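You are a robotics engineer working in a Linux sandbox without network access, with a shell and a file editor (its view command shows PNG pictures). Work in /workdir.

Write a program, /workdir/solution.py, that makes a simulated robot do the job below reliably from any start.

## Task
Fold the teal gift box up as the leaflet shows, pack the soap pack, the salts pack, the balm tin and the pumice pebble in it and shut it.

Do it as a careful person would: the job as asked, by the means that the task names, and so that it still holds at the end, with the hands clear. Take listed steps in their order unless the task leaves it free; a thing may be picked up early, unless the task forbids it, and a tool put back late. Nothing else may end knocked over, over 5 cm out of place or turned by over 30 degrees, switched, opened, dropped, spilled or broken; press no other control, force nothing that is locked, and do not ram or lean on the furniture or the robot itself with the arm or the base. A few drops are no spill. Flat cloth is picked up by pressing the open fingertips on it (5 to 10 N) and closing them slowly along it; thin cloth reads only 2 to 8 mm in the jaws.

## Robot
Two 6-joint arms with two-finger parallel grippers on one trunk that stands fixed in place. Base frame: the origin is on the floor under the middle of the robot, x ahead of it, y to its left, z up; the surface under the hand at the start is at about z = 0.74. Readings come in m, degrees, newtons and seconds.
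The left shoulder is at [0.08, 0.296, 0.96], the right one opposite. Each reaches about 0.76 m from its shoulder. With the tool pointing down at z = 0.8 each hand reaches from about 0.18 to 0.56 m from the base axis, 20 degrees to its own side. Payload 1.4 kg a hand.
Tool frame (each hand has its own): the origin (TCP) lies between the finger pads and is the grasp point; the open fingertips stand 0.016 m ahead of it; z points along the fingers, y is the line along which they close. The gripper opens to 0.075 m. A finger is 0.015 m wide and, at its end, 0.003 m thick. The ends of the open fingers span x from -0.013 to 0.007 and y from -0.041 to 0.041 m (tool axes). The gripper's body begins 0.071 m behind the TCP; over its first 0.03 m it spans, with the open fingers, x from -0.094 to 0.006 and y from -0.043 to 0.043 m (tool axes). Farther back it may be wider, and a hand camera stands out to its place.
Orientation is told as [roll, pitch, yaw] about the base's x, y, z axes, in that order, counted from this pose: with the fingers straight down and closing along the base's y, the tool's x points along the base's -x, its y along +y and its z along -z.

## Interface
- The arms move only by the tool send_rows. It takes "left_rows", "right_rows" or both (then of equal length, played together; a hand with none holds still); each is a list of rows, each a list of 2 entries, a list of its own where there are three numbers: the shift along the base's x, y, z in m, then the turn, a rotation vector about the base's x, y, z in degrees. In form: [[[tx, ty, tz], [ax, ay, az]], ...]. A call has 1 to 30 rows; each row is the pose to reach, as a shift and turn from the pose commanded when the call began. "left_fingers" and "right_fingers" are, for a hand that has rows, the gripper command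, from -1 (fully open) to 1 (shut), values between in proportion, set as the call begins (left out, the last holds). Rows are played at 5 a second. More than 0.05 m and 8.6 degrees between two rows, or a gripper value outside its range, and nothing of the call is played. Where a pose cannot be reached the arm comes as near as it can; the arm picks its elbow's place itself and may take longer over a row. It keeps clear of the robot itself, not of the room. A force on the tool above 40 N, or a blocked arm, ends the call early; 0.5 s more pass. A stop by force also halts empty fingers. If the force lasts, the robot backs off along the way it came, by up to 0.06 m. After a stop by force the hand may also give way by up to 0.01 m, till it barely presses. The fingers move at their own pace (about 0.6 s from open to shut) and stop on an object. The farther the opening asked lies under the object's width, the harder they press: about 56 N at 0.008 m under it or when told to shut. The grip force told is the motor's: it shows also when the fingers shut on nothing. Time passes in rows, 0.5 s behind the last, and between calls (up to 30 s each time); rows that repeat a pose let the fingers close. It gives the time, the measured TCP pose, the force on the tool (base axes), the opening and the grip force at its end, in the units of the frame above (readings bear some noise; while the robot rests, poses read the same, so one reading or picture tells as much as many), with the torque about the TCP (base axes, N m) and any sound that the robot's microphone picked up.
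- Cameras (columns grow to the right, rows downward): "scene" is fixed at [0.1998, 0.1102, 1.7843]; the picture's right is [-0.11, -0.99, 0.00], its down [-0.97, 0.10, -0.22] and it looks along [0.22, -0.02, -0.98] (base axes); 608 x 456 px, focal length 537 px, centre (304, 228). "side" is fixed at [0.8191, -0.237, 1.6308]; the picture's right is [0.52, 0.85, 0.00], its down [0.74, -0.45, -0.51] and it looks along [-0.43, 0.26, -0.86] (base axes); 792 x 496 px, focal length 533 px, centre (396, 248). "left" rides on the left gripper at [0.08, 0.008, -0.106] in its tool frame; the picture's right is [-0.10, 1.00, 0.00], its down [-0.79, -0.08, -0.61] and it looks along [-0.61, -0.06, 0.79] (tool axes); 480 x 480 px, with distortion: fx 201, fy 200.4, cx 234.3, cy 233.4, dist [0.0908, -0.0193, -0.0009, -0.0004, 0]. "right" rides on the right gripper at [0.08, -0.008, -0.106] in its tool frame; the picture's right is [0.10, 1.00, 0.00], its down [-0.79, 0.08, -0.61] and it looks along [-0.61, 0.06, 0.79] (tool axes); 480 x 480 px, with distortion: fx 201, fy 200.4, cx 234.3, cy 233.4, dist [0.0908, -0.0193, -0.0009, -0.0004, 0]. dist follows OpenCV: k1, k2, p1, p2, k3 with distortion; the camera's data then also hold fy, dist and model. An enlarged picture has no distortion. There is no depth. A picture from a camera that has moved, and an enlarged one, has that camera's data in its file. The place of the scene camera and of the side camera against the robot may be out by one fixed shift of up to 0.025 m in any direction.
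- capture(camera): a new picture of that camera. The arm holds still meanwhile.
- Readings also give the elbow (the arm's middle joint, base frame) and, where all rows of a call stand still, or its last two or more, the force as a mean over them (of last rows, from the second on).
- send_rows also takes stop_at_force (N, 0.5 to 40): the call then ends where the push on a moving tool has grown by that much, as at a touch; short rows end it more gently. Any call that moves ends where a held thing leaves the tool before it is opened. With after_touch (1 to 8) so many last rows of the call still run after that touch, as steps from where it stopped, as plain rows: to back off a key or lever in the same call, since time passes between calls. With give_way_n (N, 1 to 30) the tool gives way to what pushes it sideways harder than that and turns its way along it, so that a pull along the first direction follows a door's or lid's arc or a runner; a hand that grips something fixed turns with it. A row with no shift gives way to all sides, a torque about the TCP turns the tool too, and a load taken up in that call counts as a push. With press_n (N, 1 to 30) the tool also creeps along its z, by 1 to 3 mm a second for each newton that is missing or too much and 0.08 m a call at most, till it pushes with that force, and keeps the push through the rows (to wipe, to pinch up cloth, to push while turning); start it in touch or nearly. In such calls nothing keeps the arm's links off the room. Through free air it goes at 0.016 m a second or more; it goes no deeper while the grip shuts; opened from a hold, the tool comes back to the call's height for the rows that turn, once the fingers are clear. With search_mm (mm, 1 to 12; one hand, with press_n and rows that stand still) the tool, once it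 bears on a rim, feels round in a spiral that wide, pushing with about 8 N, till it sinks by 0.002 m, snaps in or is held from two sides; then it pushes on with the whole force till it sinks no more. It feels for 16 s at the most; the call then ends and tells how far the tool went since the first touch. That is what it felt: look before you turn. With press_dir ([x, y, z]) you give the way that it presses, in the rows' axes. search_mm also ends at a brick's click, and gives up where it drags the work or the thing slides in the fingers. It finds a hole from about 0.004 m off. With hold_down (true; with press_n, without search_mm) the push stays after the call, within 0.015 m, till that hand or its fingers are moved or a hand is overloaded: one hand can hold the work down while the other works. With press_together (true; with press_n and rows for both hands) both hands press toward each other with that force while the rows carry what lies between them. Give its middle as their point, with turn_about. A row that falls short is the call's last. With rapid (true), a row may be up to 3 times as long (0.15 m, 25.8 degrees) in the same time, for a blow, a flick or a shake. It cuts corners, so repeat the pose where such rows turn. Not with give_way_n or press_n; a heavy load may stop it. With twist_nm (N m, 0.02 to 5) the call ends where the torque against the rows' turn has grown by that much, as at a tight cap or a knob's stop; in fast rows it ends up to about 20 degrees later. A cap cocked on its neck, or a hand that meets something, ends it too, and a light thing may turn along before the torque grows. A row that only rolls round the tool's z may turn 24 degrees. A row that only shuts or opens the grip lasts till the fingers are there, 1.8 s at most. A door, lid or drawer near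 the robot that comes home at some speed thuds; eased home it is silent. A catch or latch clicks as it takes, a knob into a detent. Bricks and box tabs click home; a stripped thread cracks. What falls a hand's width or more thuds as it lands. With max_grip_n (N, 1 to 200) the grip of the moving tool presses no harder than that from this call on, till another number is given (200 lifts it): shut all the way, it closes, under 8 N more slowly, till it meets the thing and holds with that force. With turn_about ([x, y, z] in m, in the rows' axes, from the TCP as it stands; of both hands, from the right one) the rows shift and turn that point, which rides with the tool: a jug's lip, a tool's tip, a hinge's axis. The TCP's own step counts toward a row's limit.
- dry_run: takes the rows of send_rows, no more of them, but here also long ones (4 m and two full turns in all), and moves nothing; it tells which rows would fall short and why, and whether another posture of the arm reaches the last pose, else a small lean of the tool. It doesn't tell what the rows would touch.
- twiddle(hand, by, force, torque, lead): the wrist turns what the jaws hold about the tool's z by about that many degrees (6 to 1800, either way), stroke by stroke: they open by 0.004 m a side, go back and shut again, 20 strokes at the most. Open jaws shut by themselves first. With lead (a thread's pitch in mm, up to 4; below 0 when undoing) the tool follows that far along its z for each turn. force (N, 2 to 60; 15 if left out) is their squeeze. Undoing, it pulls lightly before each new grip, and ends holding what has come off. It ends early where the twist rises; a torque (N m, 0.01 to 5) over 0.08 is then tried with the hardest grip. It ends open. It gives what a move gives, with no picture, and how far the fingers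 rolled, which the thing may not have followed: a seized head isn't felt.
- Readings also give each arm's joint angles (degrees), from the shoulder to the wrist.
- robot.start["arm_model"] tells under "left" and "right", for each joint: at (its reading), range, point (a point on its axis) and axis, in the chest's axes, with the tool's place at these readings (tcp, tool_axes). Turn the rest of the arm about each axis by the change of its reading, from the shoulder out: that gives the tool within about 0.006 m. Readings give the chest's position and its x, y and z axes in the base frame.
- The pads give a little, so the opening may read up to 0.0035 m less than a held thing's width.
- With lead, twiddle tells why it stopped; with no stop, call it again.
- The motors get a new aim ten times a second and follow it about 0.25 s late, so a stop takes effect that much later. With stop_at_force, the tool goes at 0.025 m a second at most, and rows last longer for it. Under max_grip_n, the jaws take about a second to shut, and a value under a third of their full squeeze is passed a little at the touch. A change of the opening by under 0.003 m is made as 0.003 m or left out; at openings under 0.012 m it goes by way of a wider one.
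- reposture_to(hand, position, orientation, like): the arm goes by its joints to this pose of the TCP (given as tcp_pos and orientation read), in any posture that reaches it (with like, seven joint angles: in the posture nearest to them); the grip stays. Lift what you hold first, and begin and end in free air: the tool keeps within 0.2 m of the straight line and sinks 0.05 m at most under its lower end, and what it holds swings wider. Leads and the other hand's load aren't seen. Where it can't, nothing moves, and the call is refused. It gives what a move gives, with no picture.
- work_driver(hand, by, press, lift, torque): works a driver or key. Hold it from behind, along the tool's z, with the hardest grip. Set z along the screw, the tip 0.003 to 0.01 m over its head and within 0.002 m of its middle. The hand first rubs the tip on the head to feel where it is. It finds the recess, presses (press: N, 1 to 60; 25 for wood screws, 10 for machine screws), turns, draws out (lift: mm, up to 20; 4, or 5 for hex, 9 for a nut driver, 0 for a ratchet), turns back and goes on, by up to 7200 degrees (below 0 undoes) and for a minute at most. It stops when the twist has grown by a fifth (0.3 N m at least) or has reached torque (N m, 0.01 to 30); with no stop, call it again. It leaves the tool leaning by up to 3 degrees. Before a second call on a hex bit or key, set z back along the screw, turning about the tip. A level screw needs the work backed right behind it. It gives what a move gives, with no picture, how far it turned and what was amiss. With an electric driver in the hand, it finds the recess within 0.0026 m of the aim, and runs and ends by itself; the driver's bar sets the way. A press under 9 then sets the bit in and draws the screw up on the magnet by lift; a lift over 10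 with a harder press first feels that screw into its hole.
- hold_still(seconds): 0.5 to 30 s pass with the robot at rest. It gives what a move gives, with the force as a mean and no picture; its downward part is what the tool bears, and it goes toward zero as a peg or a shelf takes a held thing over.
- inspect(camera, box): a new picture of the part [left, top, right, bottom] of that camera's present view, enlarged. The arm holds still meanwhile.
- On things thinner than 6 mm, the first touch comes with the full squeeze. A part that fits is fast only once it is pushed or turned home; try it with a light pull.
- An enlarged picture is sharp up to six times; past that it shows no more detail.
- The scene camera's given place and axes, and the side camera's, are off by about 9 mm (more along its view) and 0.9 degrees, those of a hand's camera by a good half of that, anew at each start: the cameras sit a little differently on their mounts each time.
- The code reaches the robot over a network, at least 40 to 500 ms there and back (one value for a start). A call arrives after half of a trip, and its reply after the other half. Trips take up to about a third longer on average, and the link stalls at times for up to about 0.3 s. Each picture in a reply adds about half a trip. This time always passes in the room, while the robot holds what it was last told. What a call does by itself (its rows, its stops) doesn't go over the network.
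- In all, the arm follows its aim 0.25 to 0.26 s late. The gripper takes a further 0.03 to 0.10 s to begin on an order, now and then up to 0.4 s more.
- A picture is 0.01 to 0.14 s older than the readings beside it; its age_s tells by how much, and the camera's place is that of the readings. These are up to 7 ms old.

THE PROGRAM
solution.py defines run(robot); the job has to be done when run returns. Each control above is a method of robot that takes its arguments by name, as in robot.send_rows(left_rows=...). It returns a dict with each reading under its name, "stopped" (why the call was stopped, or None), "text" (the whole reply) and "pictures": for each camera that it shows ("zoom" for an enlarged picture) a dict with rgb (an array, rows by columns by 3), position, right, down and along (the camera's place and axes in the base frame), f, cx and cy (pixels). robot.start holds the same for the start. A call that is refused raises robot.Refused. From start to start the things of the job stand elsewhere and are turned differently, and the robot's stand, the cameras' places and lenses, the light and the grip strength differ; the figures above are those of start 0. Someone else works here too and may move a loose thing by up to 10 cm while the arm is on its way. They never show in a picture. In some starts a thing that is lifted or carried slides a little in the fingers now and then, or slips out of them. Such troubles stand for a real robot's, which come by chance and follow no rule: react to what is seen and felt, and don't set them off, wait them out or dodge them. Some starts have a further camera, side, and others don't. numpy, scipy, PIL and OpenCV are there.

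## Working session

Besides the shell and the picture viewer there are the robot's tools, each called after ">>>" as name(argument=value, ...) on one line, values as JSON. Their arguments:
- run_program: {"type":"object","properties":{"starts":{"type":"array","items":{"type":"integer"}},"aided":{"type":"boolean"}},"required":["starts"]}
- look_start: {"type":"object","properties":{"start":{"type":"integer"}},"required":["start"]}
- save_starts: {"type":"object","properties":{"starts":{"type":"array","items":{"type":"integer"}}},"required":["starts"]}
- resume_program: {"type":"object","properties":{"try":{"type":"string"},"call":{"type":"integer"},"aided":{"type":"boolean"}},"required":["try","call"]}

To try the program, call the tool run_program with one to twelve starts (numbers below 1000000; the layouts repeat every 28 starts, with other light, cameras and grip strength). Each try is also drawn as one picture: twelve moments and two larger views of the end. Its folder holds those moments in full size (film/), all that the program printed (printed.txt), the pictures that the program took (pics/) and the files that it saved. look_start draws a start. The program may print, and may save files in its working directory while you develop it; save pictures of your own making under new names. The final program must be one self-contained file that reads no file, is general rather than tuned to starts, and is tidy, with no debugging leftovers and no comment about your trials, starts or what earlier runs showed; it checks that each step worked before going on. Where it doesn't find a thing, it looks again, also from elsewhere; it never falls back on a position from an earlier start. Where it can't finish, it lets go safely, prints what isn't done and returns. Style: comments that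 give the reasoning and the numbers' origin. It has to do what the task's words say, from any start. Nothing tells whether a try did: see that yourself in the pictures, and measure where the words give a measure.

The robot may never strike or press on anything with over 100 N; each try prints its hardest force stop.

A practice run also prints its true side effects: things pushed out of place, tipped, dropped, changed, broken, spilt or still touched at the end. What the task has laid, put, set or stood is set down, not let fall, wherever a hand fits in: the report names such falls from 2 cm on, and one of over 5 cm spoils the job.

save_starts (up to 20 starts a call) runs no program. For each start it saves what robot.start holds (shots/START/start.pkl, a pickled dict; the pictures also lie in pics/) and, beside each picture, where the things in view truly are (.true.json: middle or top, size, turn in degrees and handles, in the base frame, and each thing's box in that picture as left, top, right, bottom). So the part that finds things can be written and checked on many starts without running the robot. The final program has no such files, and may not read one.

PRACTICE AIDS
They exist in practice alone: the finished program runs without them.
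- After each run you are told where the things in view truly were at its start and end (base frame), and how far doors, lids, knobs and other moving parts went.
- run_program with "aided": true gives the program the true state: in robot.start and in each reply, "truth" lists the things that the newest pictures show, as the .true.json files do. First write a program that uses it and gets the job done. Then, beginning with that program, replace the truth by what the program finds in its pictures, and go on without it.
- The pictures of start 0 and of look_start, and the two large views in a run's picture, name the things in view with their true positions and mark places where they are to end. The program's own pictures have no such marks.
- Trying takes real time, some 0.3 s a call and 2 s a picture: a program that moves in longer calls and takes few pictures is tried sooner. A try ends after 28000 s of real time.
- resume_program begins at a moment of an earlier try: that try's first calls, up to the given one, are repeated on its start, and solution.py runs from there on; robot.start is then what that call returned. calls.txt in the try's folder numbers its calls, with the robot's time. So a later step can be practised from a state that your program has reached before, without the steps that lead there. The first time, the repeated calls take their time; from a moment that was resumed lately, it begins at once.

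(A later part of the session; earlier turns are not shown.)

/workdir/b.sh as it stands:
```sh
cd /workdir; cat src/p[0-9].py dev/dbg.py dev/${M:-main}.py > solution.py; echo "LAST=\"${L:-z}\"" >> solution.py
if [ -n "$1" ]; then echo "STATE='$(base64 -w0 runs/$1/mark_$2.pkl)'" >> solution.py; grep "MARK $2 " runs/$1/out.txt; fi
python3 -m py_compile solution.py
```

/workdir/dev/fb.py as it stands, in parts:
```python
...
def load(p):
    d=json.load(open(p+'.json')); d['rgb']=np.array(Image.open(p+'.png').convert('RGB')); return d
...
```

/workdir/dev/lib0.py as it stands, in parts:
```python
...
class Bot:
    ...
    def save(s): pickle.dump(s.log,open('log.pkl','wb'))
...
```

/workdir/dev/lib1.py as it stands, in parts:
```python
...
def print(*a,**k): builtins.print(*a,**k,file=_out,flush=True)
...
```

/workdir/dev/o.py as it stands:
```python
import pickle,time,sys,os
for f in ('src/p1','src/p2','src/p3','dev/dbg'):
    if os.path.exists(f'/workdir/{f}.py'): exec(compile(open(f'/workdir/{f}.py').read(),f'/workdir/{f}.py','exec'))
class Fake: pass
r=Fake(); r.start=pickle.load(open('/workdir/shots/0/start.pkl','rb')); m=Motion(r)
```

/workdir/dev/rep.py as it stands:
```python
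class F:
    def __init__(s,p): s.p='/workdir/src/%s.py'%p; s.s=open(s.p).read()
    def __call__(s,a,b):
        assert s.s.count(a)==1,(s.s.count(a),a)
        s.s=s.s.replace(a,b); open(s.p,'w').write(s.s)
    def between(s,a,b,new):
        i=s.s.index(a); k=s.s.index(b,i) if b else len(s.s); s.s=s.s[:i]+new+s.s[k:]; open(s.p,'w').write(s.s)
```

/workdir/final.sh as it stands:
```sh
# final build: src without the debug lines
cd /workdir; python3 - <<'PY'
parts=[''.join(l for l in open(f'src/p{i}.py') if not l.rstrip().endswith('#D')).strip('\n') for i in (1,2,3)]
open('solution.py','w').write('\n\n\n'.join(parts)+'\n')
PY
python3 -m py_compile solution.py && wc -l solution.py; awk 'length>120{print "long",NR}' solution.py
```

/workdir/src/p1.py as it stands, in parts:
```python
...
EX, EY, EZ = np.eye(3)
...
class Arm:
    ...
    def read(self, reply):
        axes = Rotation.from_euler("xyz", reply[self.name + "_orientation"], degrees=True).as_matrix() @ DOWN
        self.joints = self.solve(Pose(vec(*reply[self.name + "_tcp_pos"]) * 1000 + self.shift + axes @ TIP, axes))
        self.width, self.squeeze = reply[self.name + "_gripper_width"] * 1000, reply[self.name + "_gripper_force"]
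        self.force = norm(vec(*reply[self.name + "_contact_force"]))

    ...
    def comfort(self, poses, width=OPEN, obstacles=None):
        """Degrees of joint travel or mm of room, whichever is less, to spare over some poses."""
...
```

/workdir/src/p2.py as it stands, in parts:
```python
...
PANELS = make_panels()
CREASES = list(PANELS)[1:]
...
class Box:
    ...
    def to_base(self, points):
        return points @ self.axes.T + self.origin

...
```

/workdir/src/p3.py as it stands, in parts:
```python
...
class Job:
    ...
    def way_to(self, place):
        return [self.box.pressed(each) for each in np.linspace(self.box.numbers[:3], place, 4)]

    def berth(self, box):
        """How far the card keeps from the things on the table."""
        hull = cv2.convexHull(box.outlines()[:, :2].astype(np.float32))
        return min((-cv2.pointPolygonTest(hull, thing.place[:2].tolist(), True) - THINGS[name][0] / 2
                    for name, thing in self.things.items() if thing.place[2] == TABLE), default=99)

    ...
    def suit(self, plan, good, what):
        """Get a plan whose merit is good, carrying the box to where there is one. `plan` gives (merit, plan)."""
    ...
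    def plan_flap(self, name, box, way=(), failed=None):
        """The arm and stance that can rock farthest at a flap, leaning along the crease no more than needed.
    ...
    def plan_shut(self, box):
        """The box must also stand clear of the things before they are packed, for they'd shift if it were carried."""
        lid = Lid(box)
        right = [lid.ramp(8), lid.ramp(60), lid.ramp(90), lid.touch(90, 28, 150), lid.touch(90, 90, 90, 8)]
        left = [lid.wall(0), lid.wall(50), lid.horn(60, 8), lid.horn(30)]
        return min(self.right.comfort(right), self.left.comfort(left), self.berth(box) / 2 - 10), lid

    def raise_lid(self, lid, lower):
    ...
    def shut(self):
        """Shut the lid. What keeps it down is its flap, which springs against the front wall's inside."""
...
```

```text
truly, at the start (base frame, m): teal gift box middle [0.386, 0.062, 0.741], turned -159.0 degrees; soap pack middle [0.326, 0.433, 0.751], turned -120.0 degrees; teal gift box inside top [0.387, 0.061, 0.743], turned -159.0 degrees; salts pack middle [0.531, -0.302, 0.751], turned -141.0 degrees; balm tin middle [0.316, -0.293, 0.75], turned 1.0 degrees; pumice pebble middle [0.446, 0.416, 0.751], turned 67.0 degrees; teal gift box wall top middle [0.335, 0.196, 0.741], turned to -0.0 degrees (shut 90.0, open 0.0); teal gift box inner wall middle [0.325, 0.221, 0.741], turned to 0.0 degrees (shut 90.0, open 0.0); teal gift box front wall middle [0.344, 0.17, 0.741], turned to -0.0 degrees (shut 90.0, open 0.0); teal gift box right back ear middle [0.311, -0.091, 0.741], turned to 0.0 degrees (shut 90.0, open 0.0); teal gift box left front ear middle [0.461, 0.217, 0.741], turned to -0.0 degrees (shut 90.0, open 0.0); teal gift box right side middle [0.269, 0.017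, 0.741], turned to 0.0 degrees (shut 90.0, open 0.0); teal gift box right front ear middle [0.227, 0.126, 0.741], turned to -0.0 degrees (shut 90.0, open 0.0); teal gift box left side middle [0.503, 0.107, 0.741], turned to 0.0 degrees (shut 90.0, open 0.0); teal gift box right lid wing middle [0.361, -0.194, 0.741], turned to 0.0 degrees (shut 90.0, open 0.0); teal gift box back wall middle [0.428, -0.046, 0.741], turned to -0.0 degrees (shut 90.0, open 0.0)
truly, at the end (base frame, m): teal gift box middle [0.421, 0.094, 0.741], turned 173.0 degrees; soap pack middle [0.463, 0.123, 0.754], turned 174.0 degrees; teal gift box inside top [0.421, 0.092, 0.743], turned 173.0 degrees; salts pack middle [0.458, 0.051, 0.754], turned 174.0 degrees; balm tin middle [0.374, 0.061, 0.753], turned -95.0 degrees; pumice pebble middle [0.382, 0.129, 0.754], turned -7.0 degrees; teal gift box right front ear middle [0.36, 0.19, 0.766], turned to 89.6 degrees (shut 90.0, open 0.0); teal gift box wall top middle [0.432, 0.182, 0.79], turned to 85.1 degrees (shut 90.0, open 0.0); teal gift box front wall middle [0.432, 0.185, 0.766], turned to 89.4 degrees (shut 90.0, open 0.0); teal gift box inner wall middle [0.431, 0.178, 0.767], turned to 94.1 degrees (shut 90.0, open 0.0); teal gift box lid flap middle [0.431, 0.174, 0.763], turned to 85.5 degrees (shut 90.0, open 0.0); teal gift box right side middle [0.32, 0.105, 0.766], turned to 89.6 degrees (shut 90.0, open 0.0); teal gift box right lid wing middle [0.325, 0.101, 0.767], turned to 92.0 degrees (shut 90.0, open 0.0); teal gift box left front ear middle [0.504, 0.173, 0.766], turned to 89.6 degrees (shut 90.0, open 0.0)
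truly, parts that move: teal gift box wall top turns from 90 (shut) to 0 (open) degrees: -0 at the start, -0 to 89.2 on the way, 85.1 at the end; teal gift box inner wall turns from 90 (shut) to 0 (open) degrees: 0 at the start, 0 to 143 on the way, 94.1 at the end; teal gift box front wall turns from 90 (shut) to 0 (open) degrees: -0 at the start, -0.9 to 90.6 on the way, 89.4 at the end; teal gift box right back ear turns from 90 (shut) to 0 (open) degrees: 0 at the start, -23.2 to 156 on the way, 90 at the end; teal gift box left front ear turns from 90 (shut) to 0 (open) degrees: -0 at the start, -31.5 to 145.8 on the way, 89.6 at the end; teal gift box right side turns from 90 (shut) to 0 (open) degrees: 0 at the start, 0 to 145.8 on the way, 89.6 at the end; teal gift box right front ear turns from 90 (shut) to 0 (open) degrees: -0 at the start, -22.8 to 145.5 on the way, 89.6 at the end; teal gift box left side turns from 90 (shut) to 0 (open) degrees: 0 at the start, 0 to 148.8 on the way, 89.6 at the end
The box is folded, packed and shut.

start 141: the program ran to its end; ended at 1203 s after 566 calls; force stops 0; side effects: none; picture: runs/105_start141/film.png
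truly, at the start (base frame, m): teal gift box middle [0.384, 0.113, 0.741], turned -164.0 degrees; soap pack middle [0.346, 0.401, 0.751], turned 178.0 degrees; teal gift box inside top [0.385, 0.111, 0.743], turned -164.0 degrees; salts pack middle [0.466, -0.288, 0.751], turned 3.0 degrees; balm tin middle [0.368, -0.315, 0.75], turned -84.0 degrees; pumice pebble middle [0.448, 0.451, 0.751], turned -122.0 degrees; teal gift box right back ear middle [0.295, -0.033, 0.741], turned to 0.0 degrees (shut 90.0, open 0.0); teal gift box right lid wing middle [0.336, -0.14, 0.741], turned to 0.0 degrees (shut 90.0, open 0.0); teal gift box lid middle [0.446, -0.105, 0.741], turned to 0.0 degrees (shut 90.0, open 0.0); teal gift box back wall middle [0.416, 0.001, 0.741], turned to -0.0 degrees (shut 90.0, open 0.0); teal gift box wall top middle [0.345, 0.25, 0.741], turned to -0.0 degrees (shut 90.0, open 0.0); teal gift box front wall middle [0.353, 0.224, 0.741], turned to -0.0 degrees (shut 90.0, open 0.0); teal gift box inner wall middle [0.338, 0.276, 0.741], turned to 0.0 degrees (shut 90.0, open 0.0); teal gift box right side middle [0.263, 0.078, 0.741], turned to 0.0 degrees (shut 90.0, open 0.0); teal gift box right front ear middle [0.232, 0.191, 0.741], turned to -0.0 degrees (shut 90.0, open 0.0); teal gift box lid flap middle [0.475, -0.207, 0.741], turned to 0.0 degrees (shut 90.0, open 0.0)
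truly, at the end (base frame, m): teal gift box middle [0.41, 0.116, 0.741], turned 180.0 degrees; soap pack middle [0.448, 0.149, 0.754], turned 179.0 degrees; teal gift box inside top [0.41, 0.114, 0.743], turned 180.0 degrees; salts pack middle [0.451, 0.079, 0.754], turned 0.0 degrees; balm tin middle [0.371, 0.076, 0.753], turned -175.0 degrees; pumice pebble middle [0.364, 0.151, 0.754], turned -180.0 degrees; teal gift box right front ear middle [0.338, 0.205, 0.766], turned to 89.6 degrees (shut 90.0, open 0.0); teal gift box wall top middle [0.41, 0.205, 0.79], turned to 85.4 degrees (shut 90.0, open 0.0); teal gift box front wall middle [0.41, 0.208, 0.766], turned to 89.4 degrees (shut 90.0, open 0.0); teal gift box inner wall middle [0.41, 0.201, 0.766], turned to 93.7 degrees (shut 90.0, open 0.0); teal gift box lid flap middle [0.41, 0.196, 0.763], turned to 85.3 degrees (shut 90.0, open 0.0); teal gift box left front ear middle [0.483, 0.204, 0.766], turned to 89.6 degrees (shut 90.0, open 0.0); teal gift box right side middle [0.308, 0.117, 0.766], turned to 89.6 degrees (shut 90.0, open 0.0); teal gift box right lid wing middle [0.314, 0.112, 0.767], turned to 91.6 degrees (shut 90.0, open 0.0); teal gift box lid middle [0.41, 0.109, 0.786], turned to 94.4 degrees (shut 90.0, open 0.0)
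truly, parts that move: teal gift box right back ear turns from 90 (shut) to 0 (open) degrees: 0 at the start, -24.8 to 156.4 on the way, 90.3 at the end; teal gift box right lid wing turns from 90 (shut) to 0 (open) degrees: 0 at the start, 0 to 156.8 on the way, 91.6 at the end; teal gift box lid turns from 90 (shut) to 0 (open) degrees: 0 at the start, -2.5 to 94.7 on the way, 94.4 at the end; teal gift box back wall turns from 90 (shut) to 0 (open) degrees: -0 at the start, -2 to 90.6 on the way, 90.5 at the end; teal gift box wall top turns from 90 (shut) to 0 (open) degrees: -0 at the start, -0 to 89.8 on the way, 85.4 at the end; teal gift box front wall turns from 90 (shut) to 0 (open) degrees: -0 at the start, -1.9 to 90.6 on the way, 89.4 at the end; teal gift box inner wall turns from 90 (shut) to 0 (open) degrees: 0 at the start, 0 to 131.4 on the way, 93.7 at the end; teal gift box right side turns from 90 (shut) to 0 (open) degrees: 0 at the start, 0 to 146.3 on the way, 89.6 at the end
The box is folded, packed and shut.

start 142: the program ran to its end; ended at 1220 s after 569 calls; force stops 1, the hardest at 40 N; side effects: none; picture: runs/105_start142/film.png
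truly, at the start (base frame, m): teal gift box middle [0.38, -0.041, 0.741], turned 165.0 degrees; soap pack middle [0.302, 0.296, 0.751], turned 143.0 degrees; teal gift box inside top [0.379, -0.043, 0.743], turned 165.0 degrees; salts pack middle [0.507, -0.453, 0.751], turned -64.0 degrees; balm tin middle [0.376, -0.446, 0.75], turned -87.0 degrees; pumice pebble middle [0.489, 0.251, 0.751], turned 12.0 degrees; teal gift box back wall middle [0.35, -0.153, 0.741], turned to -0.0 degrees (shut 90.0, open 0.0); teal gift box right front ear middle [0.289, 0.104, 0.741], turned to -0.0 degrees (shut 90.0, open 0.0); teal gift box lid middle [0.322, -0.26, 0.741], turned to 0.0 degrees (shut 90.0, open 0.0); teal gift box front wall middle [0.41, 0.071, 0.741], turned to -0.0 degrees (shut 90.0, open 0.0); teal gift box wall top middle [0.417, 0.097, 0.741], turned to -0.0 degrees (shut 90.0, open 0.0); teal gift box inner wall middle [0.423, 0.123, 0.741], turned to 0.0 degrees (shut 90.0, open 0.0); teal gift box left back ear middle [0.472, -0.185, 0.741], turned to 0.0 degrees (shut 90.0, open 0.0); teal gift box right side middle [0.258, -0.009, 0.741], turned to 0.0 degrees (shut 90.0, open 0.0); teal gift box right back ear middle [0.229, -0.121, 0.741], turned to 0.0 degrees (shut 90.0, open 0.0); teal gift box left lid wing middle [0.433, -0.293, 0.741], turned to 0.0 degrees (shut 90.0, open 0.0)
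truly, at the end (base frame, m): teal gift box middle [0.41, 0.061, 0.741], turned 177.0 degrees; soap pack middle [0.45, 0.091, 0.754], turned 176.0 degrees; teal gift box inside top [0.41, 0.06, 0.743], turned 177.0 degrees; salts pack middle [0.445, 0.013, 0.754], turned -3.0 degrees; balm tin middle [0.365, 0.019, 0.753], turned -179.0 degrees; pumice pebble middle [0.37, 0.101, 0.754], turned -5.0 degrees; teal gift box right front ear middle [0.343, 0.154, 0.766], turned to 89.6 degrees (shut 90.0, open 0.0); teal gift box wall top middle [0.415, 0.15, 0.79], turned to 85.4 degrees (shut 90.0, open 0.0); teal gift box front wall middle [0.415, 0.153, 0.766], turned to 89.4 degrees (shut 90.0, open 0.0); teal gift box inner wall middle [0.415, 0.146, 0.766], turned to 93.7 degrees (shut 90.0, open 0.0); teal gift box lid flap middle [0.415, 0.142, 0.763], turned to 85.9 degrees (shut 90.0, open 0.0)
truly, parts that move: teal gift box back wall turns from 90 (shut) to 0 (open) degrees: -0 at the start, -2.5 to 90.6 on the way, 88.2 at the end; teal gift box right front ear turns from 90 (shut) to 0 (open) degrees: -0 at the start, -23.8 to 108 on the way, 89.6 at the end; teal gift box lid turns from 90 (shut) to 0 (open) degrees: 0 at the start, -2.6 to 94.5 on the way, 94 at the end; teal gift box front wall turns from 90 (shut) to 0 (open) degrees: -0 at the start, -2.6 to 91.4 on the way, 89.4 at the end; teal gift box wall top turns from 90 (shut) to 0 (open) degrees: -0 at the start, -0 to 89.5 on the way, 85.4 at the end; teal gift box inner wall turns from 90 (shut) to 0 (open) degrees: 0 at the start, 0 to 133.9 on the way, 93.7 at the end; teal gift box left back ear turns from 90 (shut) to 0 (open) degrees: 0 at the start, -27.8 to 157.2 on the way, 90.6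 at the end; teal gift box right side turns from 90 (shut) to 0 (open) degrees: 0 at the start, 0 to 146.1 on the way, 89.6 at the end
The box is folded, packed and shut.

start 143: the program ran to its end; ended at 1413 s after 547 calls; force stops 1, the hardest at 43 N; side effects: none; picture: runs/105_start143/film.png
truly, at the start (base frame, m): teal gift box middle [0.45, 0.032, 0.741], turned 160.0 degrees; soap pack middle [0.411, 0.302, 0.751], turned -107.0 degrees; teal gift box inside top [0.449, 0.031, 0.743], turned 160.0 degrees; salts pack middle [0.565, -0.362, 0.751], turned -66.0 degrees; balm tin middle [0.365, -0.398, 0.75], turned 103.0 degrees; pumice pebble middle [0.524, 0.317, 0.751], turned 170.0 degrees; teal gift box right side middle [0.332, 0.075, 0.741], turned to 0.0 degrees (shut 90.0, open 0.0); teal gift box right lid wing middle [0.262, -0.144, 0.741], turned to 0.0 degrees (shut 90.0, open 0.0); teal gift box right back ear middle [0.292, -0.033, 0.741], turned to 0.0 degrees (shut 90.0, open 0.0); teal gift box lid middle [0.372, -0.18, 0.741], turned to 0.0 degrees (shut 90.0, open 0.0); teal gift box right front ear middle [0.372, 0.186, 0.741], turned to -0.0 degrees (shut 90.0, open 0.0); teal gift box back wall middle [0.41, -0.076, 0.741], turned to -0.0 degrees (shut 90.0, open 0.0); teal gift box lid flap middle [0.336, -0.28, 0.741], turned to 0.0 degrees (shut 90.0, open 0.0); teal gift box front wall middle [0.49, 0.141, 0.741], turned to -0.0 degrees (shut 90.0, open 0.0); teal gift box wall top middle [0.499, 0.167, 0.741], turned to -0.0 degrees (shut 90.0, open 0.0); teal gift box left lid wing middle [0.48, -0.223, 0.741], turned to 0.0 degrees (shut 90.0, open 0.0)
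truly, at the end (base frame, m): teal gift box middle [0.398, 0.075, 0.741], turned 179.0 degrees; soap pack middle [0.438, 0.107, 0.754], turned 178.0 degrees; teal gift box inside top [0.398, 0.074, 0.743], turned 179.0 degrees; salts pack middle [0.438, 0.029, 0.754], turned -2.0 degrees; balm tin middle [0.354, 0.034, 0.753], turned 11.0 degrees; pumice pebble middle [0.361, 0.108, 0.754], turned 179.0 degrees; teal gift box wall top middle [0.4, 0.164, 0.79], turned to 85.4 degrees (shut 90.0, open 0.0); teal gift box front wall middle [0.4, 0.167, 0.766], turned to 89.4 degrees (shut 90.0, open 0.0); teal gift box inner wall middle [0.399, 0.16, 0.766], turned to 93.7 degrees (shut 90.0, open 0.0); teal gift box lid flap middle [0.399, 0.156, 0.763], turned to 86.3 degrees (shut 90.0, open 0.0); teal gift box left front ear middle [0.472, 0.162, 0.766], turned to 89.6 degrees (shut 90.0, open 0.0)
truly, parts that move: teal gift box right side turns from 90 (shut) to 0 (open) degrees: 0 at the start, 0 to 144.6 on the way, 89.5 at the end; teal gift box right lid wing turns from 90 (shut) to 0 (open) degrees: 0 at the start, 0 to 158.2 on the way, 94.2 at the end; teal gift box right back ear turns from 90 (shut) to 0 (open) degrees: 0 at the start, -20.2 to 155.4 on the way, 90.5 at the end; teal gift box lid turns from 90 (shut) to 0 (open) degrees: 0 at the start, -1.8 to 94.3 on the way, 93.5 at the end; teal gift box right front ear turns from 90 (shut) to 0 (open) degrees: -0 at the start, -19.8 to 146 on the way, 89.6 at the end; teal gift box back wall turns from 90 (shut) to 0 (open) degrees: -0 at the start, -3.1 to 90.6 on the way, 88.6 at the end; teal gift box lid flap turns from 90 (shut) to 0 (open) degrees: 0 at the start, 0 to 119.3 on the way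, 86.3 at the end; teal gift box front wall turns from 90 (shut) to 0 (open) degrees: -0 at the start, -2.5 to 90.6 on the way, 89.4 at the end
The box is folded, packed and shut.

start 144: the program ran to its end; ended at 1518 s after 578 calls; force stops 2, the hardest at 40 N; side effects: none; picture: runs/105_start144/film.png
truly, at the start (base frame, m): teal gift box middle [0.441, 0.136, 0.741], turned 171.0 degrees; soap pack middle [0.399, 0.375, 0.751], turned 168.0 degrees; teal gift box inside top [0.441, 0.134, 0.743], turned 171.0 degrees; salts pack middle [0.523, -0.319, 0.751], turned 48.0 degrees; balm tin middle [0.433, -0.374, 0.75], turned 175.0 degrees; pumice pebble middle [0.569, 0.406, 0.751], turned 39.0 degrees; teal gift box right side middle [0.317, 0.155, 0.741], turned to 0.0 degrees (shut 90.0, open 0.0); teal gift box right front ear middle [0.335, 0.271, 0.741], turned to -0.0 degrees (shut 90.0, open 0.0); teal gift box right back ear middle [0.299, 0.041, 0.741], turned to 0.0 degrees (shut 90.0, open 0.0); teal gift box front wall middle [0.459, 0.25, 0.741], turned to -0.0 degrees (shut 90.0, open 0.0); teal gift box back wall middle [0.423, 0.021, 0.741], turned to -0.0 degrees (shut 90.0, open 0.0); teal gift box wall top middle [0.463, 0.277, 0.741], turned to -0.0 degrees (shut 90.0, open 0.0); teal gift box inner wall middle [0.467, 0.304, 0.741], turned to 0.0 degrees (shut 90.0, open 0.0); teal gift box lid flap middle [0.39, -0.193, 0.741], turned to 0.0 degrees (shut 90.0, open 0.0); teal gift box right lid wing middle [0.291, -0.073, 0.741], turned to 0.0 degrees (shut 90.0, open 0.0); teal gift box left side middle [0.565, 0.116, 0.741], turned to 0.0 degrees (shut 90.0, open 0.0)
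truly, at the end (base frame, m): teal gift box middle [0.408, 0.059, 0.741], turned 168.0 degrees; soap pack middle [0.45, 0.086, 0.754], turned 168.0 degrees; teal gift box inside top [0.408, 0.057, 0.743], turned 168.0 degrees; salts pack middle [0.443, 0.012, 0.754], turned -11.0 degrees; balm tin middle [0.364, 0.022, 0.753], turned 72.0 degrees; pumice pebble middle [0.371, 0.104, 0.754], turned -11.0 degrees; teal gift box right front ear middle [0.356, 0.16, 0.766], turned to 89.6 degrees (shut 90.0, open 0.0); teal gift box wall top middle [0.427, 0.145, 0.79], turned to 85.6 degrees (shut 90.0, open 0.0); teal gift box front wall middle [0.427, 0.149, 0.766], turned to 89.4 degrees (shut 90.0, open 0.0); teal gift box inner wall middle [0.426, 0.142, 0.766], turned to 93.6 degrees (shut 90.0, open 0.0); teal gift box lid flap middle [0.425, 0.137, 0.763], turned to 85.4 degrees (shut 90.0, open 0.0); teal gift box right side middle [0.309, 0.08, 0.766], turned to 89.6 degrees (shut 90.0, open 0.0)
truly, parts that move: teal gift box right side turns from 90 (shut) to 0 (open) degrees: 0 at the start, 0 to 139.4 on the way, 89.6 at the end; teal gift box right front ear turns from 90 (shut) to 0 (open) degrees: -0 at the start, -7.1 to 144.8 on the way, 89.6 at the end; teal gift box right back ear turns from 90 (shut) to 0 (open) degrees: 0 at the start, -7.4 to 145.8 on the way, 89.4 at the end; teal gift box front wall turns from 90 (shut) to 0 (open) degrees: -0 at the start, -0.4 to 90.6 on the way, 89.4 at the end; teal gift box back wall turns from 90 (shut) to 0 (open) degrees: -0 at the start, -3.5 to 90.6 on the way, 87.9 at the end; teal gift box wall top turns from 90 (shut) to 0 (open) degrees: -0 at the start, -0.5 to 89.5 on the way, 85.6 at the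 end; teal gift box inner wall turns from 90 (shut) to 0 (open) degrees: 0 at the start, 0 to 138 on the way, 93.6 at the end; teal gift box lid flap turns from 90 (shut) to 0 (open) degrees: 0 at the start, 0 to 118.9 on the way, 85.4 at the end
The box is folded, packed and shut.

start 145: the program ran to its end; ended at 1329 s after 573 calls; force stops 3, the hardest at 45 N; side effects: none; picture: runs/105_start145/film.png
truly, at the start (base frame, m): teal gift box middle [0.491, 0.063, 0.741], turned 160.0 degrees; soap pack middle [0.351, 0.33, 0.751], turned -59.0 degrees; teal gift box inside top [0.49, 0.062, 0.743], turned 160.0 degrees; salts pack middle [0.509, -0.359, 0.751], turned -1.0 degrees; balm tin middle [0.416, -0.412, 0.75], turned 127.0 degrees; pumice pebble middle [0.503, 0.363, 0.751], turned -136.0 degrees; teal gift box right side middle [0.373, 0.105, 0.741], turned to 0.0 degrees (shut 90.0, open 0.0); teal gift box right back ear middle [0.334, -0.003, 0.741], turned to 0.0 degrees (shut 90.0, open 0.0); teal gift box right front ear middle [0.412, 0.216, 0.741], turned to -0.0 degrees (shut 90.0, open 0.0); teal gift box back wall middle [0.452, -0.046, 0.741], turned to -0.0 degrees (shut 90.0, open 0.0); teal gift box front wall middle [0.53, 0.172, 0.741], turned to -0.0 degrees (shut 90.0, open 0.0); teal gift box right lid wing middle [0.305, -0.114, 0.741], turned to 0.0 degrees (shut 90.0, open 0.0); teal gift box wall top middle [0.539, 0.198, 0.741], turned to -0.0 degrees (shut 90.0, open 0.0); teal gift box inner wall middle [0.548, 0.223, 0.741], turned to 0.0 degrees (shut 90.0, open 0.0); teal gift box lid flap middle [0.379, -0.25, 0.741], turned to 0.0 degrees (shut 90.0, open 0.0); teal gift box lid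 middle [0.415, -0.15, 0.741], turned to 0.0 degrees (shut 90.0, open 0.0)
truly, at the end (base frame, m): teal gift box middle [0.399, 0.065, 0.741], turned 178.0 degrees; soap pack middle [0.443, 0.097, 0.754], turned -3.0 degrees; teal gift box inside top [0.398, 0.063, 0.743], turned 178.0 degrees; salts pack middle [0.435, 0.021, 0.754], turned -2.0 degrees; balm tin middle [0.355, 0.026, 0.753], turned 33.0 degrees; pumice pebble middle [0.358, 0.099, 0.754], turned 178.0 degrees; teal gift box right front ear middle [0.33, 0.156, 0.766], turned to 89.6 degrees (shut 90.0, open 0.0); teal gift box wall top middle [0.402, 0.154, 0.79], turned to 85.7 degrees (shut 90.0, open 0.0); teal gift box front wall middle [0.402, 0.157, 0.766], turned to 89.4 degrees (shut 90.0, open 0.0); teal gift box inner wall middle [0.402, 0.15, 0.766], turned to 93.5 degrees (shut 90.0, open 0.0); teal gift box lid flap middle [0.402, 0.146, 0.763], turned to 86.1 degrees (shut 90.0, open 0.0); teal gift box left front ear middle [0.475, 0.15, 0.766], turned to 89.6 degrees (shut 90.0, open 0.0)
truly, parts that move: teal gift box right side turns from 90 (shut) to 0 (open) degrees: 0 at the start, 0 to 146.1 on the way, 89.6 at the end; teal gift box right back ear turns from 90 (shut) to 0 (open) degrees: 0 at the start, -24.2 to 156.3 on the way, 91.1 at the end; teal gift box right front ear turns from 90 (shut) to 0 (open) degrees: -0 at the start, -23.7 to 145.8 on the way, 89.6 at the end; teal gift box back wall turns from 90 (shut) to 0 (open) degrees: -0 at the start, -1.2 to 90.6 on the way, 88.5 at the end; teal gift box front wall turns from 90 (shut) to 0 (open) degrees: -0 at the start, -1.9 to 90.6 on the way, 89.4 at the end; teal gift box right lid wing turns from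 90 (shut) to 0 (open) degrees: 0 at the start, 0 to 157.4 on the way, 93.8 at the end; teal gift box wall top turns from 90 (shut) to 0 (open) degrees: -0 at the start, -0 to 89.7 on the way, 85.7 at the end; teal gift box inner wall turns from 90 (shut) to 0 (open) degrees: 0 at the start, 0 to 136.3 on the way, 93.5 at the end
The box is folded, packed and shut.
```

```bash
cd /workdir; cmp solution.py bak/solution_105.py && echo same; for d in runs/105_start*; do echo "$d: $(cat $d/printed.txt | tr '\n' '|' | cut -c1-200)"; done; python3 - <<'E'
import glob
from PIL import Image, ImageDraw
fs=[sorted(glob.glob(d+'/film/*.png'))[-1] for d in sorted(glob.glob('/workdir/runs/105_start*'))]
W,H=400,300
m=Image.new('RGB',(4*W,3*H))
for i,f in enumerate(fs):
    im=Image.open(f).convert('RGB').resize((W,H),Image.LANCZOS); ImageDraw.Draw(im).text((4,4),f.split('/')[3],fill='yellow'); m.paste(im,(i%4*W,i//4*H))
m.save('/workdir/pics/ends105.png')
E
```

```text
same
runs/105_start134: The box is folded, packed and shut.|
runs/105_start135: The box is folded, packed and shut.|
runs/105_start136: The box is folded, packed and shut.|
runs/105_start137: The box is folded, packed and shut.|
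runs/105_start138: The box is folded, packed and shut.|
runs/105_start139: The box is folded, packed and shut.|
runs/105_start140: The box is folded, packed and shut.|
runs/105_start141: The box is folded, packed and shut.|
runs/105_start142: The box is folded, packed and shut.|
runs/105_start143: The box is folded, packed and shut.|
runs/105_start144: The box is folded, packed and shut.|
runs/105_start145: The box is folded, packed and shut.|
```

View /workdir/pics/ends105.png

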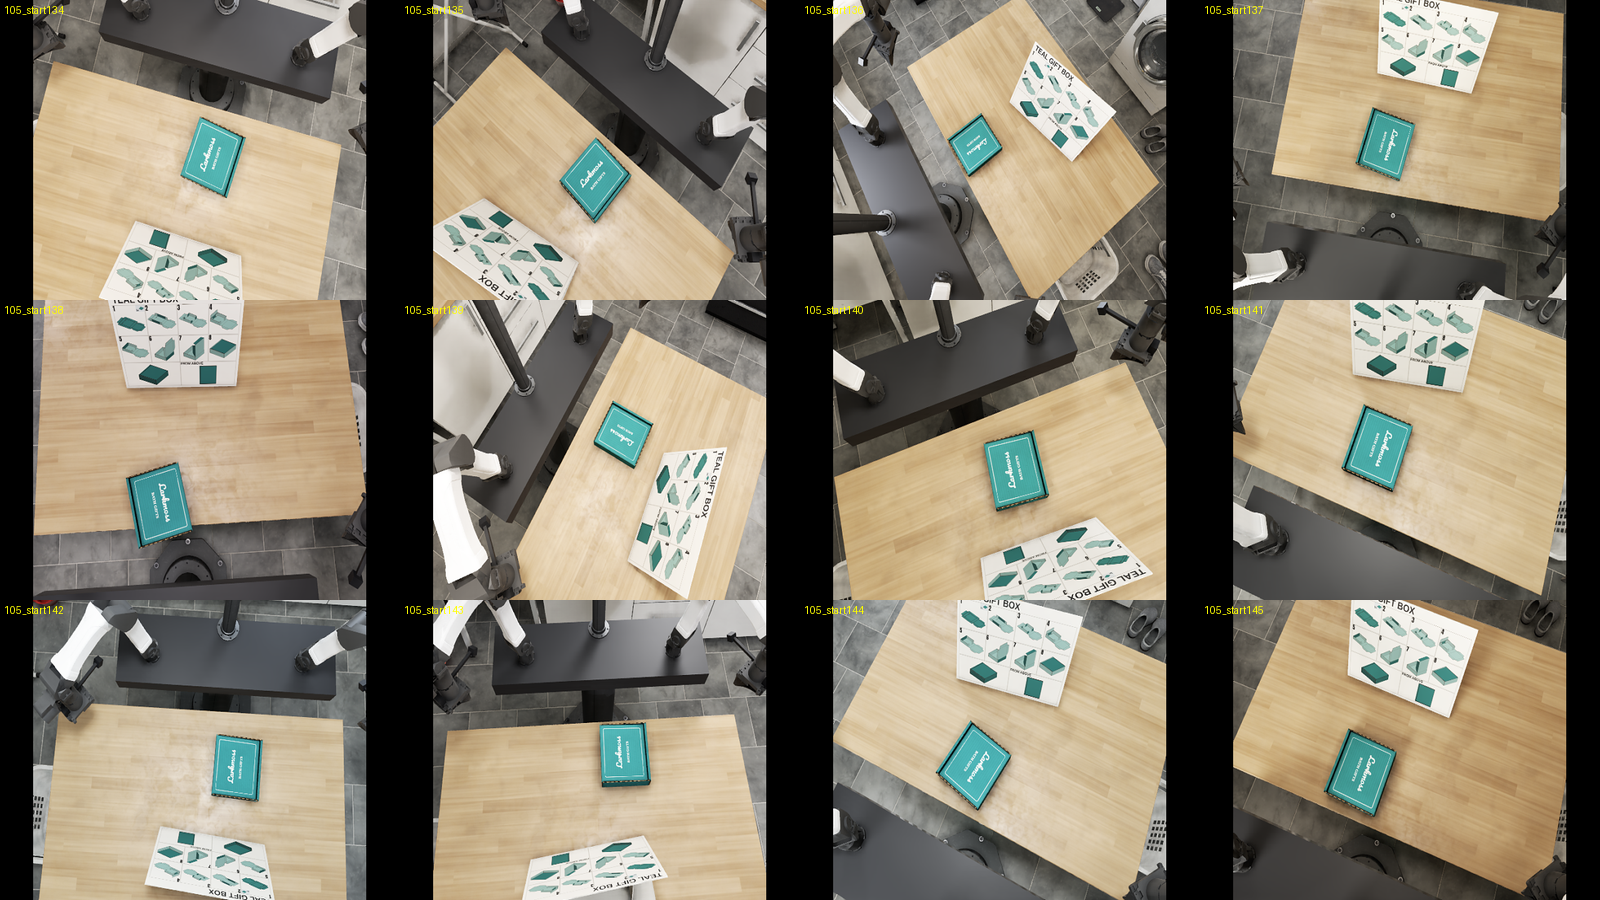

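View /workdir/runs/105_start138/film.png

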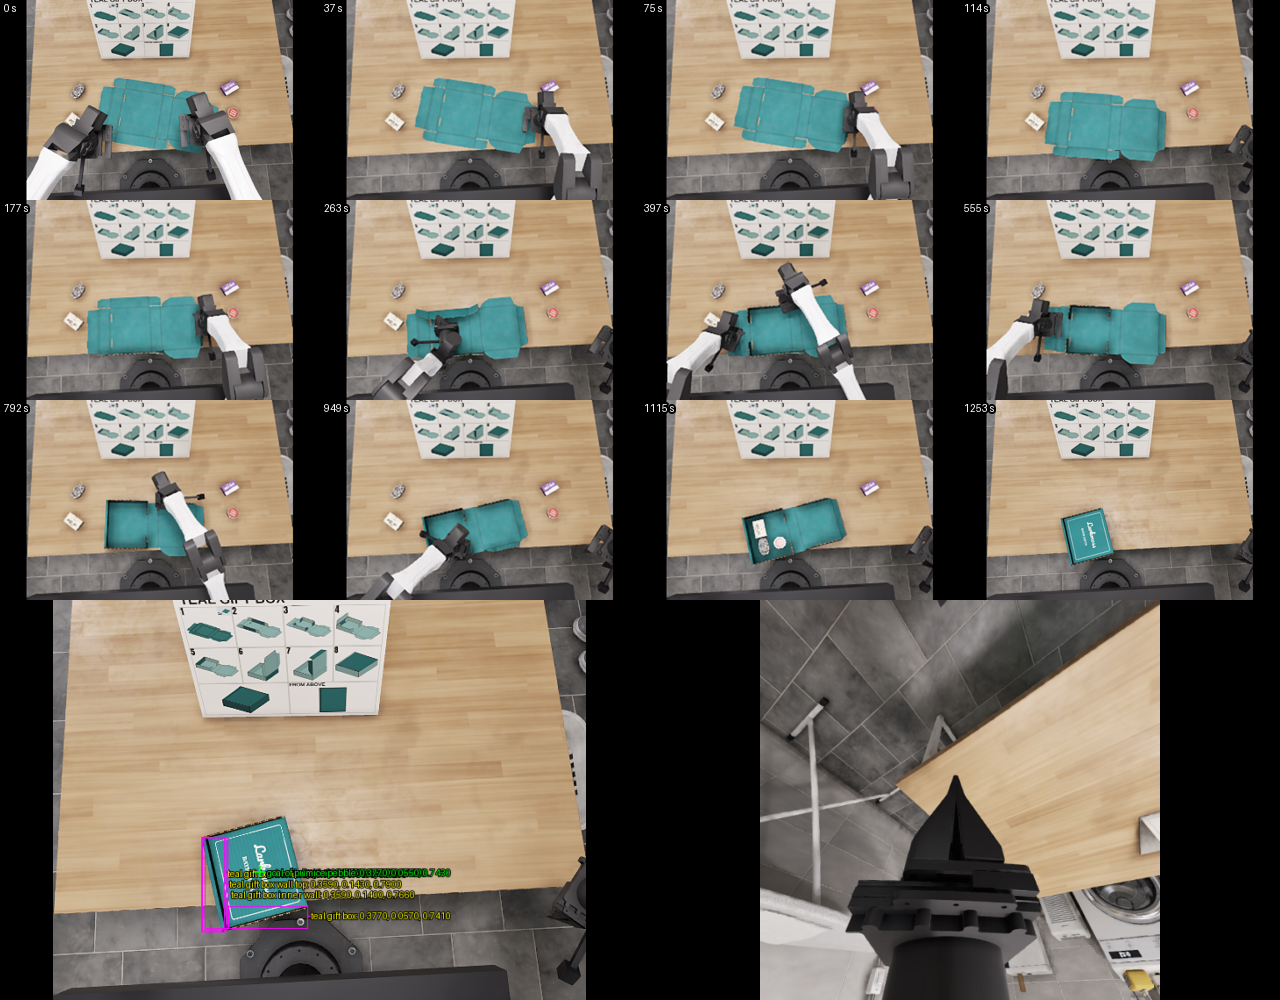

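```bash
cd /workdir; sed -n '/def way_to/,/def suit/p;/def carry/,/def plan_flap/p;/def pack_all/,/^def run/p' src/p3.py | grep -v "#D"; grep -h "edge" runs/*_start26/out.txt runs/*_start110/out.txt 2>/dev/null | head -3
```

```text
    def way_to(self, place):
        return [self.box.pressed(each) for each in np.linspace(self.box.numbers[:3], place, 4)]

    def berth(self, box):
        """How far the card keeps from the things on the table."""
        hull = cv2.convexHull(box.outlines()[:, :2].astype(np.float32))
        return min((-cv2.pointPolygonTest(hull, thing.place[:2].tolist(), True) - THINGS[name][0] / 2
                    for name, thing in self.things.items() if thing.place[2] == TABLE), default=99)

    def places(self):
        """Places to work at, the best first: near home, and reached without shoving a thing."""
        def cost(place):
            way = self.way_to(place)[1:]
            shove, over = -min(0, *map(self.berth, way)), max(way[-1].outlines()[:, 0].max() - self.back, 0)
            return norm((place - self.HOME) * (1, 0.4, 1.5)) + 2 * shove + 50 * over

        grid = itertools.product(range(378, 495, 14), range(-20, 160, 35), (-20, -13, -6, 0, 7, 14))
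        return sorted((place for place in grid if place[0] > self.edge + 65), key=cost)

    def suit(self, plan, good, what):
    def carry(self, place):
        """Slide the box by a flap of its lid: unlike the others, these hinder nothing if they are creased early."""
        halfway = (place + self.box.numbers[:3]) / 2  # if one grip can't take it all the way
        for name, place in itertools.product(("lid flap", "far wing", "near wing"), (place, halfway)):
            flap = self.plan_flap(name, self.box, self.way_to(place))[1]
            if flap:
                break
        else:
            raise GiveUp("the box is out of reach")
        self.park(self.motion.other(flap.arm))
        self.seize(flap)
        aim, rest = self.box.numbers[:3].copy(), max(flap.angle, 50)
        for _ in range(3):
            miss = place - self.box.numbers[:3]
            if (np.abs(miss) < (3, 10, 1.3)).all():
                break
            self.go(flap.arm, *[flap.by_faces(90, pace=0.35, box=self.box.pressed(aim + miss * part))
                                for part in (0.25, 0.5, 0.75, 1)], wait=1)
            aim += miss  # the soft arm trails under the box's friction
            self.box.numbers[:3] = place
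            if not self.look(None, 10, [shapes(flap.name, [88])]):
                return
        self.let_go(flap, rest + np.arange(-15, 16, 3))

    # -------------------------------------------------------------------------------------------- flaps

    def stances(self, name, box, leans):
        """The hand may lean well towards its camera; the other way, the fingers' sloping edges would meet the card."""
        spots = {"side": (0, -50, 50), "wing": (-20, 20), "wall": (0, -22, 22), "flap": (0, -40, 40)}[name[-4:]]
        choices = itertools.product(self.arms, spots, (1, -1), leans)
        return [Flap(box, name, *choice) for choice in choices]

    def inland(self, flap, outside=0.0):
        """How far a flap's crease, or a point outside it, lies from the table's near edge."""
        return flap.box.to_base(flap.crease + flap.out * outside)[0] - self.edge

    def plan_flap(self, name, box, way=(), failed=None):
    def pack_all(self):
        """Set each thing down in the box, and again if it then lies in the way of another or of the lid."""
        tries, carries = dict.fromkeys(THINGS, 0), 0
        for _ in range(16):
            self.survey()
            packed = self.laid - {name for name, thing in self.things.items()
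                                  if self.margin(name, thing) < -min(1 + 2 * tries[name], 8)}
            if len(packed) == len(THINGS):
                return
            first = not any(tries.values()) and not carries
            if not set(self.things) - packed or first and len(self.things) < len(THINGS):
                self.look_around()
            if carries < 3 and self.plan_shut(self.box)[0] < (-8 if packed else 6):
                carries += 1
                self.suit(self.plan_shut, 8, "lid")
                continue
            merits = {name: self.plan_pack(name)[0] for name in self.things if name not in packed}
            name = max((name for name in merits if merits[name] > -45), default=None,  # the others are out of reach
                       key=lambda name: merits[name] + 30 * (self.things[name].place[2] > TABLE) - 8 * tries[name])
            if name:
                tries[name] += 1
                self.pack(name)
        raise GiveUp("not packed: " + ", ".join(sorted(set(THINGS) - packed)))

    # ---------------------------------------------------------------------------------------- all of it

    def steps(self):
        """The leaflet's steps. Each crease is folded to the angle from which it springs back to where it is wanted:
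        sides and ears to upright, the wings a little past it so that they clear the sides, and the lid flap short
        of it so that it grips."""
        ends = "far", "near"
        return [("find the blank", self.find_blank),
                ("find the things", self.survey),
                # The wrist swings low over the far side as it folds the near one.
                *[(f"fold the {end} side up", self.fold_flap, end + " side", 148, 80) for end in ends[::-1]],
                *[(f"turn the {end} front ear in", self.turn_ear, end + " front ear", 146) for end in ends],
                *[(f"turn the {end} back ear in", self.turn_ear, end + " back ear", 157) for end in ends],
                ("crease the inner wall", self.fold_flap, "inner wall", 150, 72),
                ("roll the front wall into its slots", self.roll_front),
                ("fold the back wall up", self.lift_lid, 88),
                *[(f"fold the lid's {end} wing", self.fold_wing, end + " wing") for end in ends],
                ("fold the lid flap", self.fold_flap, "lid flap", 120, 54),
                ("pack the four things", self.pack_all),
                ("shut the lid", self.shut)]


def run(robot):
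```

```bash
cd /workdir && python3 - <<'E'
exec(open('/workdir/dev/rep.py').read()); rep=F('p3')
rep('''        """The box must also stand clear of the things before they are packed, for they'd shift if it were carried."""
''','''        """Where the lid can be shut. The box must get there before it is packed, as the things would shift in it: so
        it must also stand clear of them, and not more than a finger's width over the table's edge."""
''')
rep("""        return min(self.right.comfort(right), self.left.comfort(left), self.berth(box) / 2 - 10), lid
""","""        overhang = self.edge - min(box.to_base(PANELS["near side"].crease + EY * y)[0] for y in (-92, 92))
        return min(self.right.comfort(right), self.left.comfort(left), self.berth(box) / 2 - 10, 13 - overhang / 2), lid
""")
E
cat > /tmp/t.py <<'E'
exec(open('/workdir/dev/o.py').read())
import pickle
r.start=pickle.load(open('/workdir/shots/26/start.pkl','rb')); j=Job(r); print(PANELS['near side'].crease)
for n in CREASES: j.box[n]=90
j.box['back wall']=4; j.box['lid']=0; j.box['lid flap']=59
j.edge=325; j.back=700
for pl in ((377,57,12),(406,50,0),(420,50,0),(434,50,0),(448,50,0)):
    j.box.numbers[:3]=pl; print(pl, round(j.plan_shut(j.box)[0],1))
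j.box.numbers[:3]=(377,57,12)
def c(p): print('carry',p, j.plan_flap('lid flap',j.box,j.way_to(p))[0]); j.box.numbers[:3]=p
j.carry=c; j.suit(j.plan_shut,8,'lid')
E
./b.sh; python3 /tmp/t.py; ./final.sh && python3 dev/lint.py; cat ff.sh
```

```text
[-101.5    0.     1.5]
(377, 57, 12) -20.2
(406, 50, 0) 2.8
(420, 50, 0) 9.8
(434, 50, 0) 16.8
(448, 50, 0) 22.7
carry [434.  50.  -6.] 62.5
2073 solution.py
unused global run
unused def run
cd /workdir; export OPENBLAS_NUM_THREADS=1; (python3 dev/f.py $(seq 0 ${1:-1} 13) > /tmp/f1 2>&1 & python3 dev/f.py $(seq 14 ${1:-1} 27) > /tmp/f2 2>&1; wait); cat /tmp/f1 /tmp/f2 | tr -s ' ' | tr -d "'" | cut -c1-170 > /tmp/f; grep -E '^[0-9]+ ' /tmp/f; grep -vE '^[0-9]+ ' /tmp/f | sed 's/slack.*//' | sort | uniq -c | sort -rn | head -20
```

```bash
cd /workdir && ./final.sh >/dev/null; cp solution.py bak/solution_106.py; cp src/p3.py bak/p3_106.py; diff bak/solution_105.py solution.py
```

```text
1802c1802,1803
<         """The box must also stand clear of the things before they are packed, for they'd shift if it were carried."""
---
>         """Where the lid can be shut. The box must get there before it is packed, as the things would shift in it: so
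>         it must also stand clear of them, and not more than a finger's width over the table's edge."""
1806c1807,1808
<         return min(self.right.comfort(right), self.left.comfort(left), self.berth(box) / 2 - 10), lid
---
>         overhang = self.edge - min(box.to_base(PANELS["near side"].crease + EY * y)[0] for y in (-92, 92))
>         return min(self.right.comfort(right), self.left.comfort(left), self.berth(box) / 2 - 10, 13 - overhang / 2), lid
```

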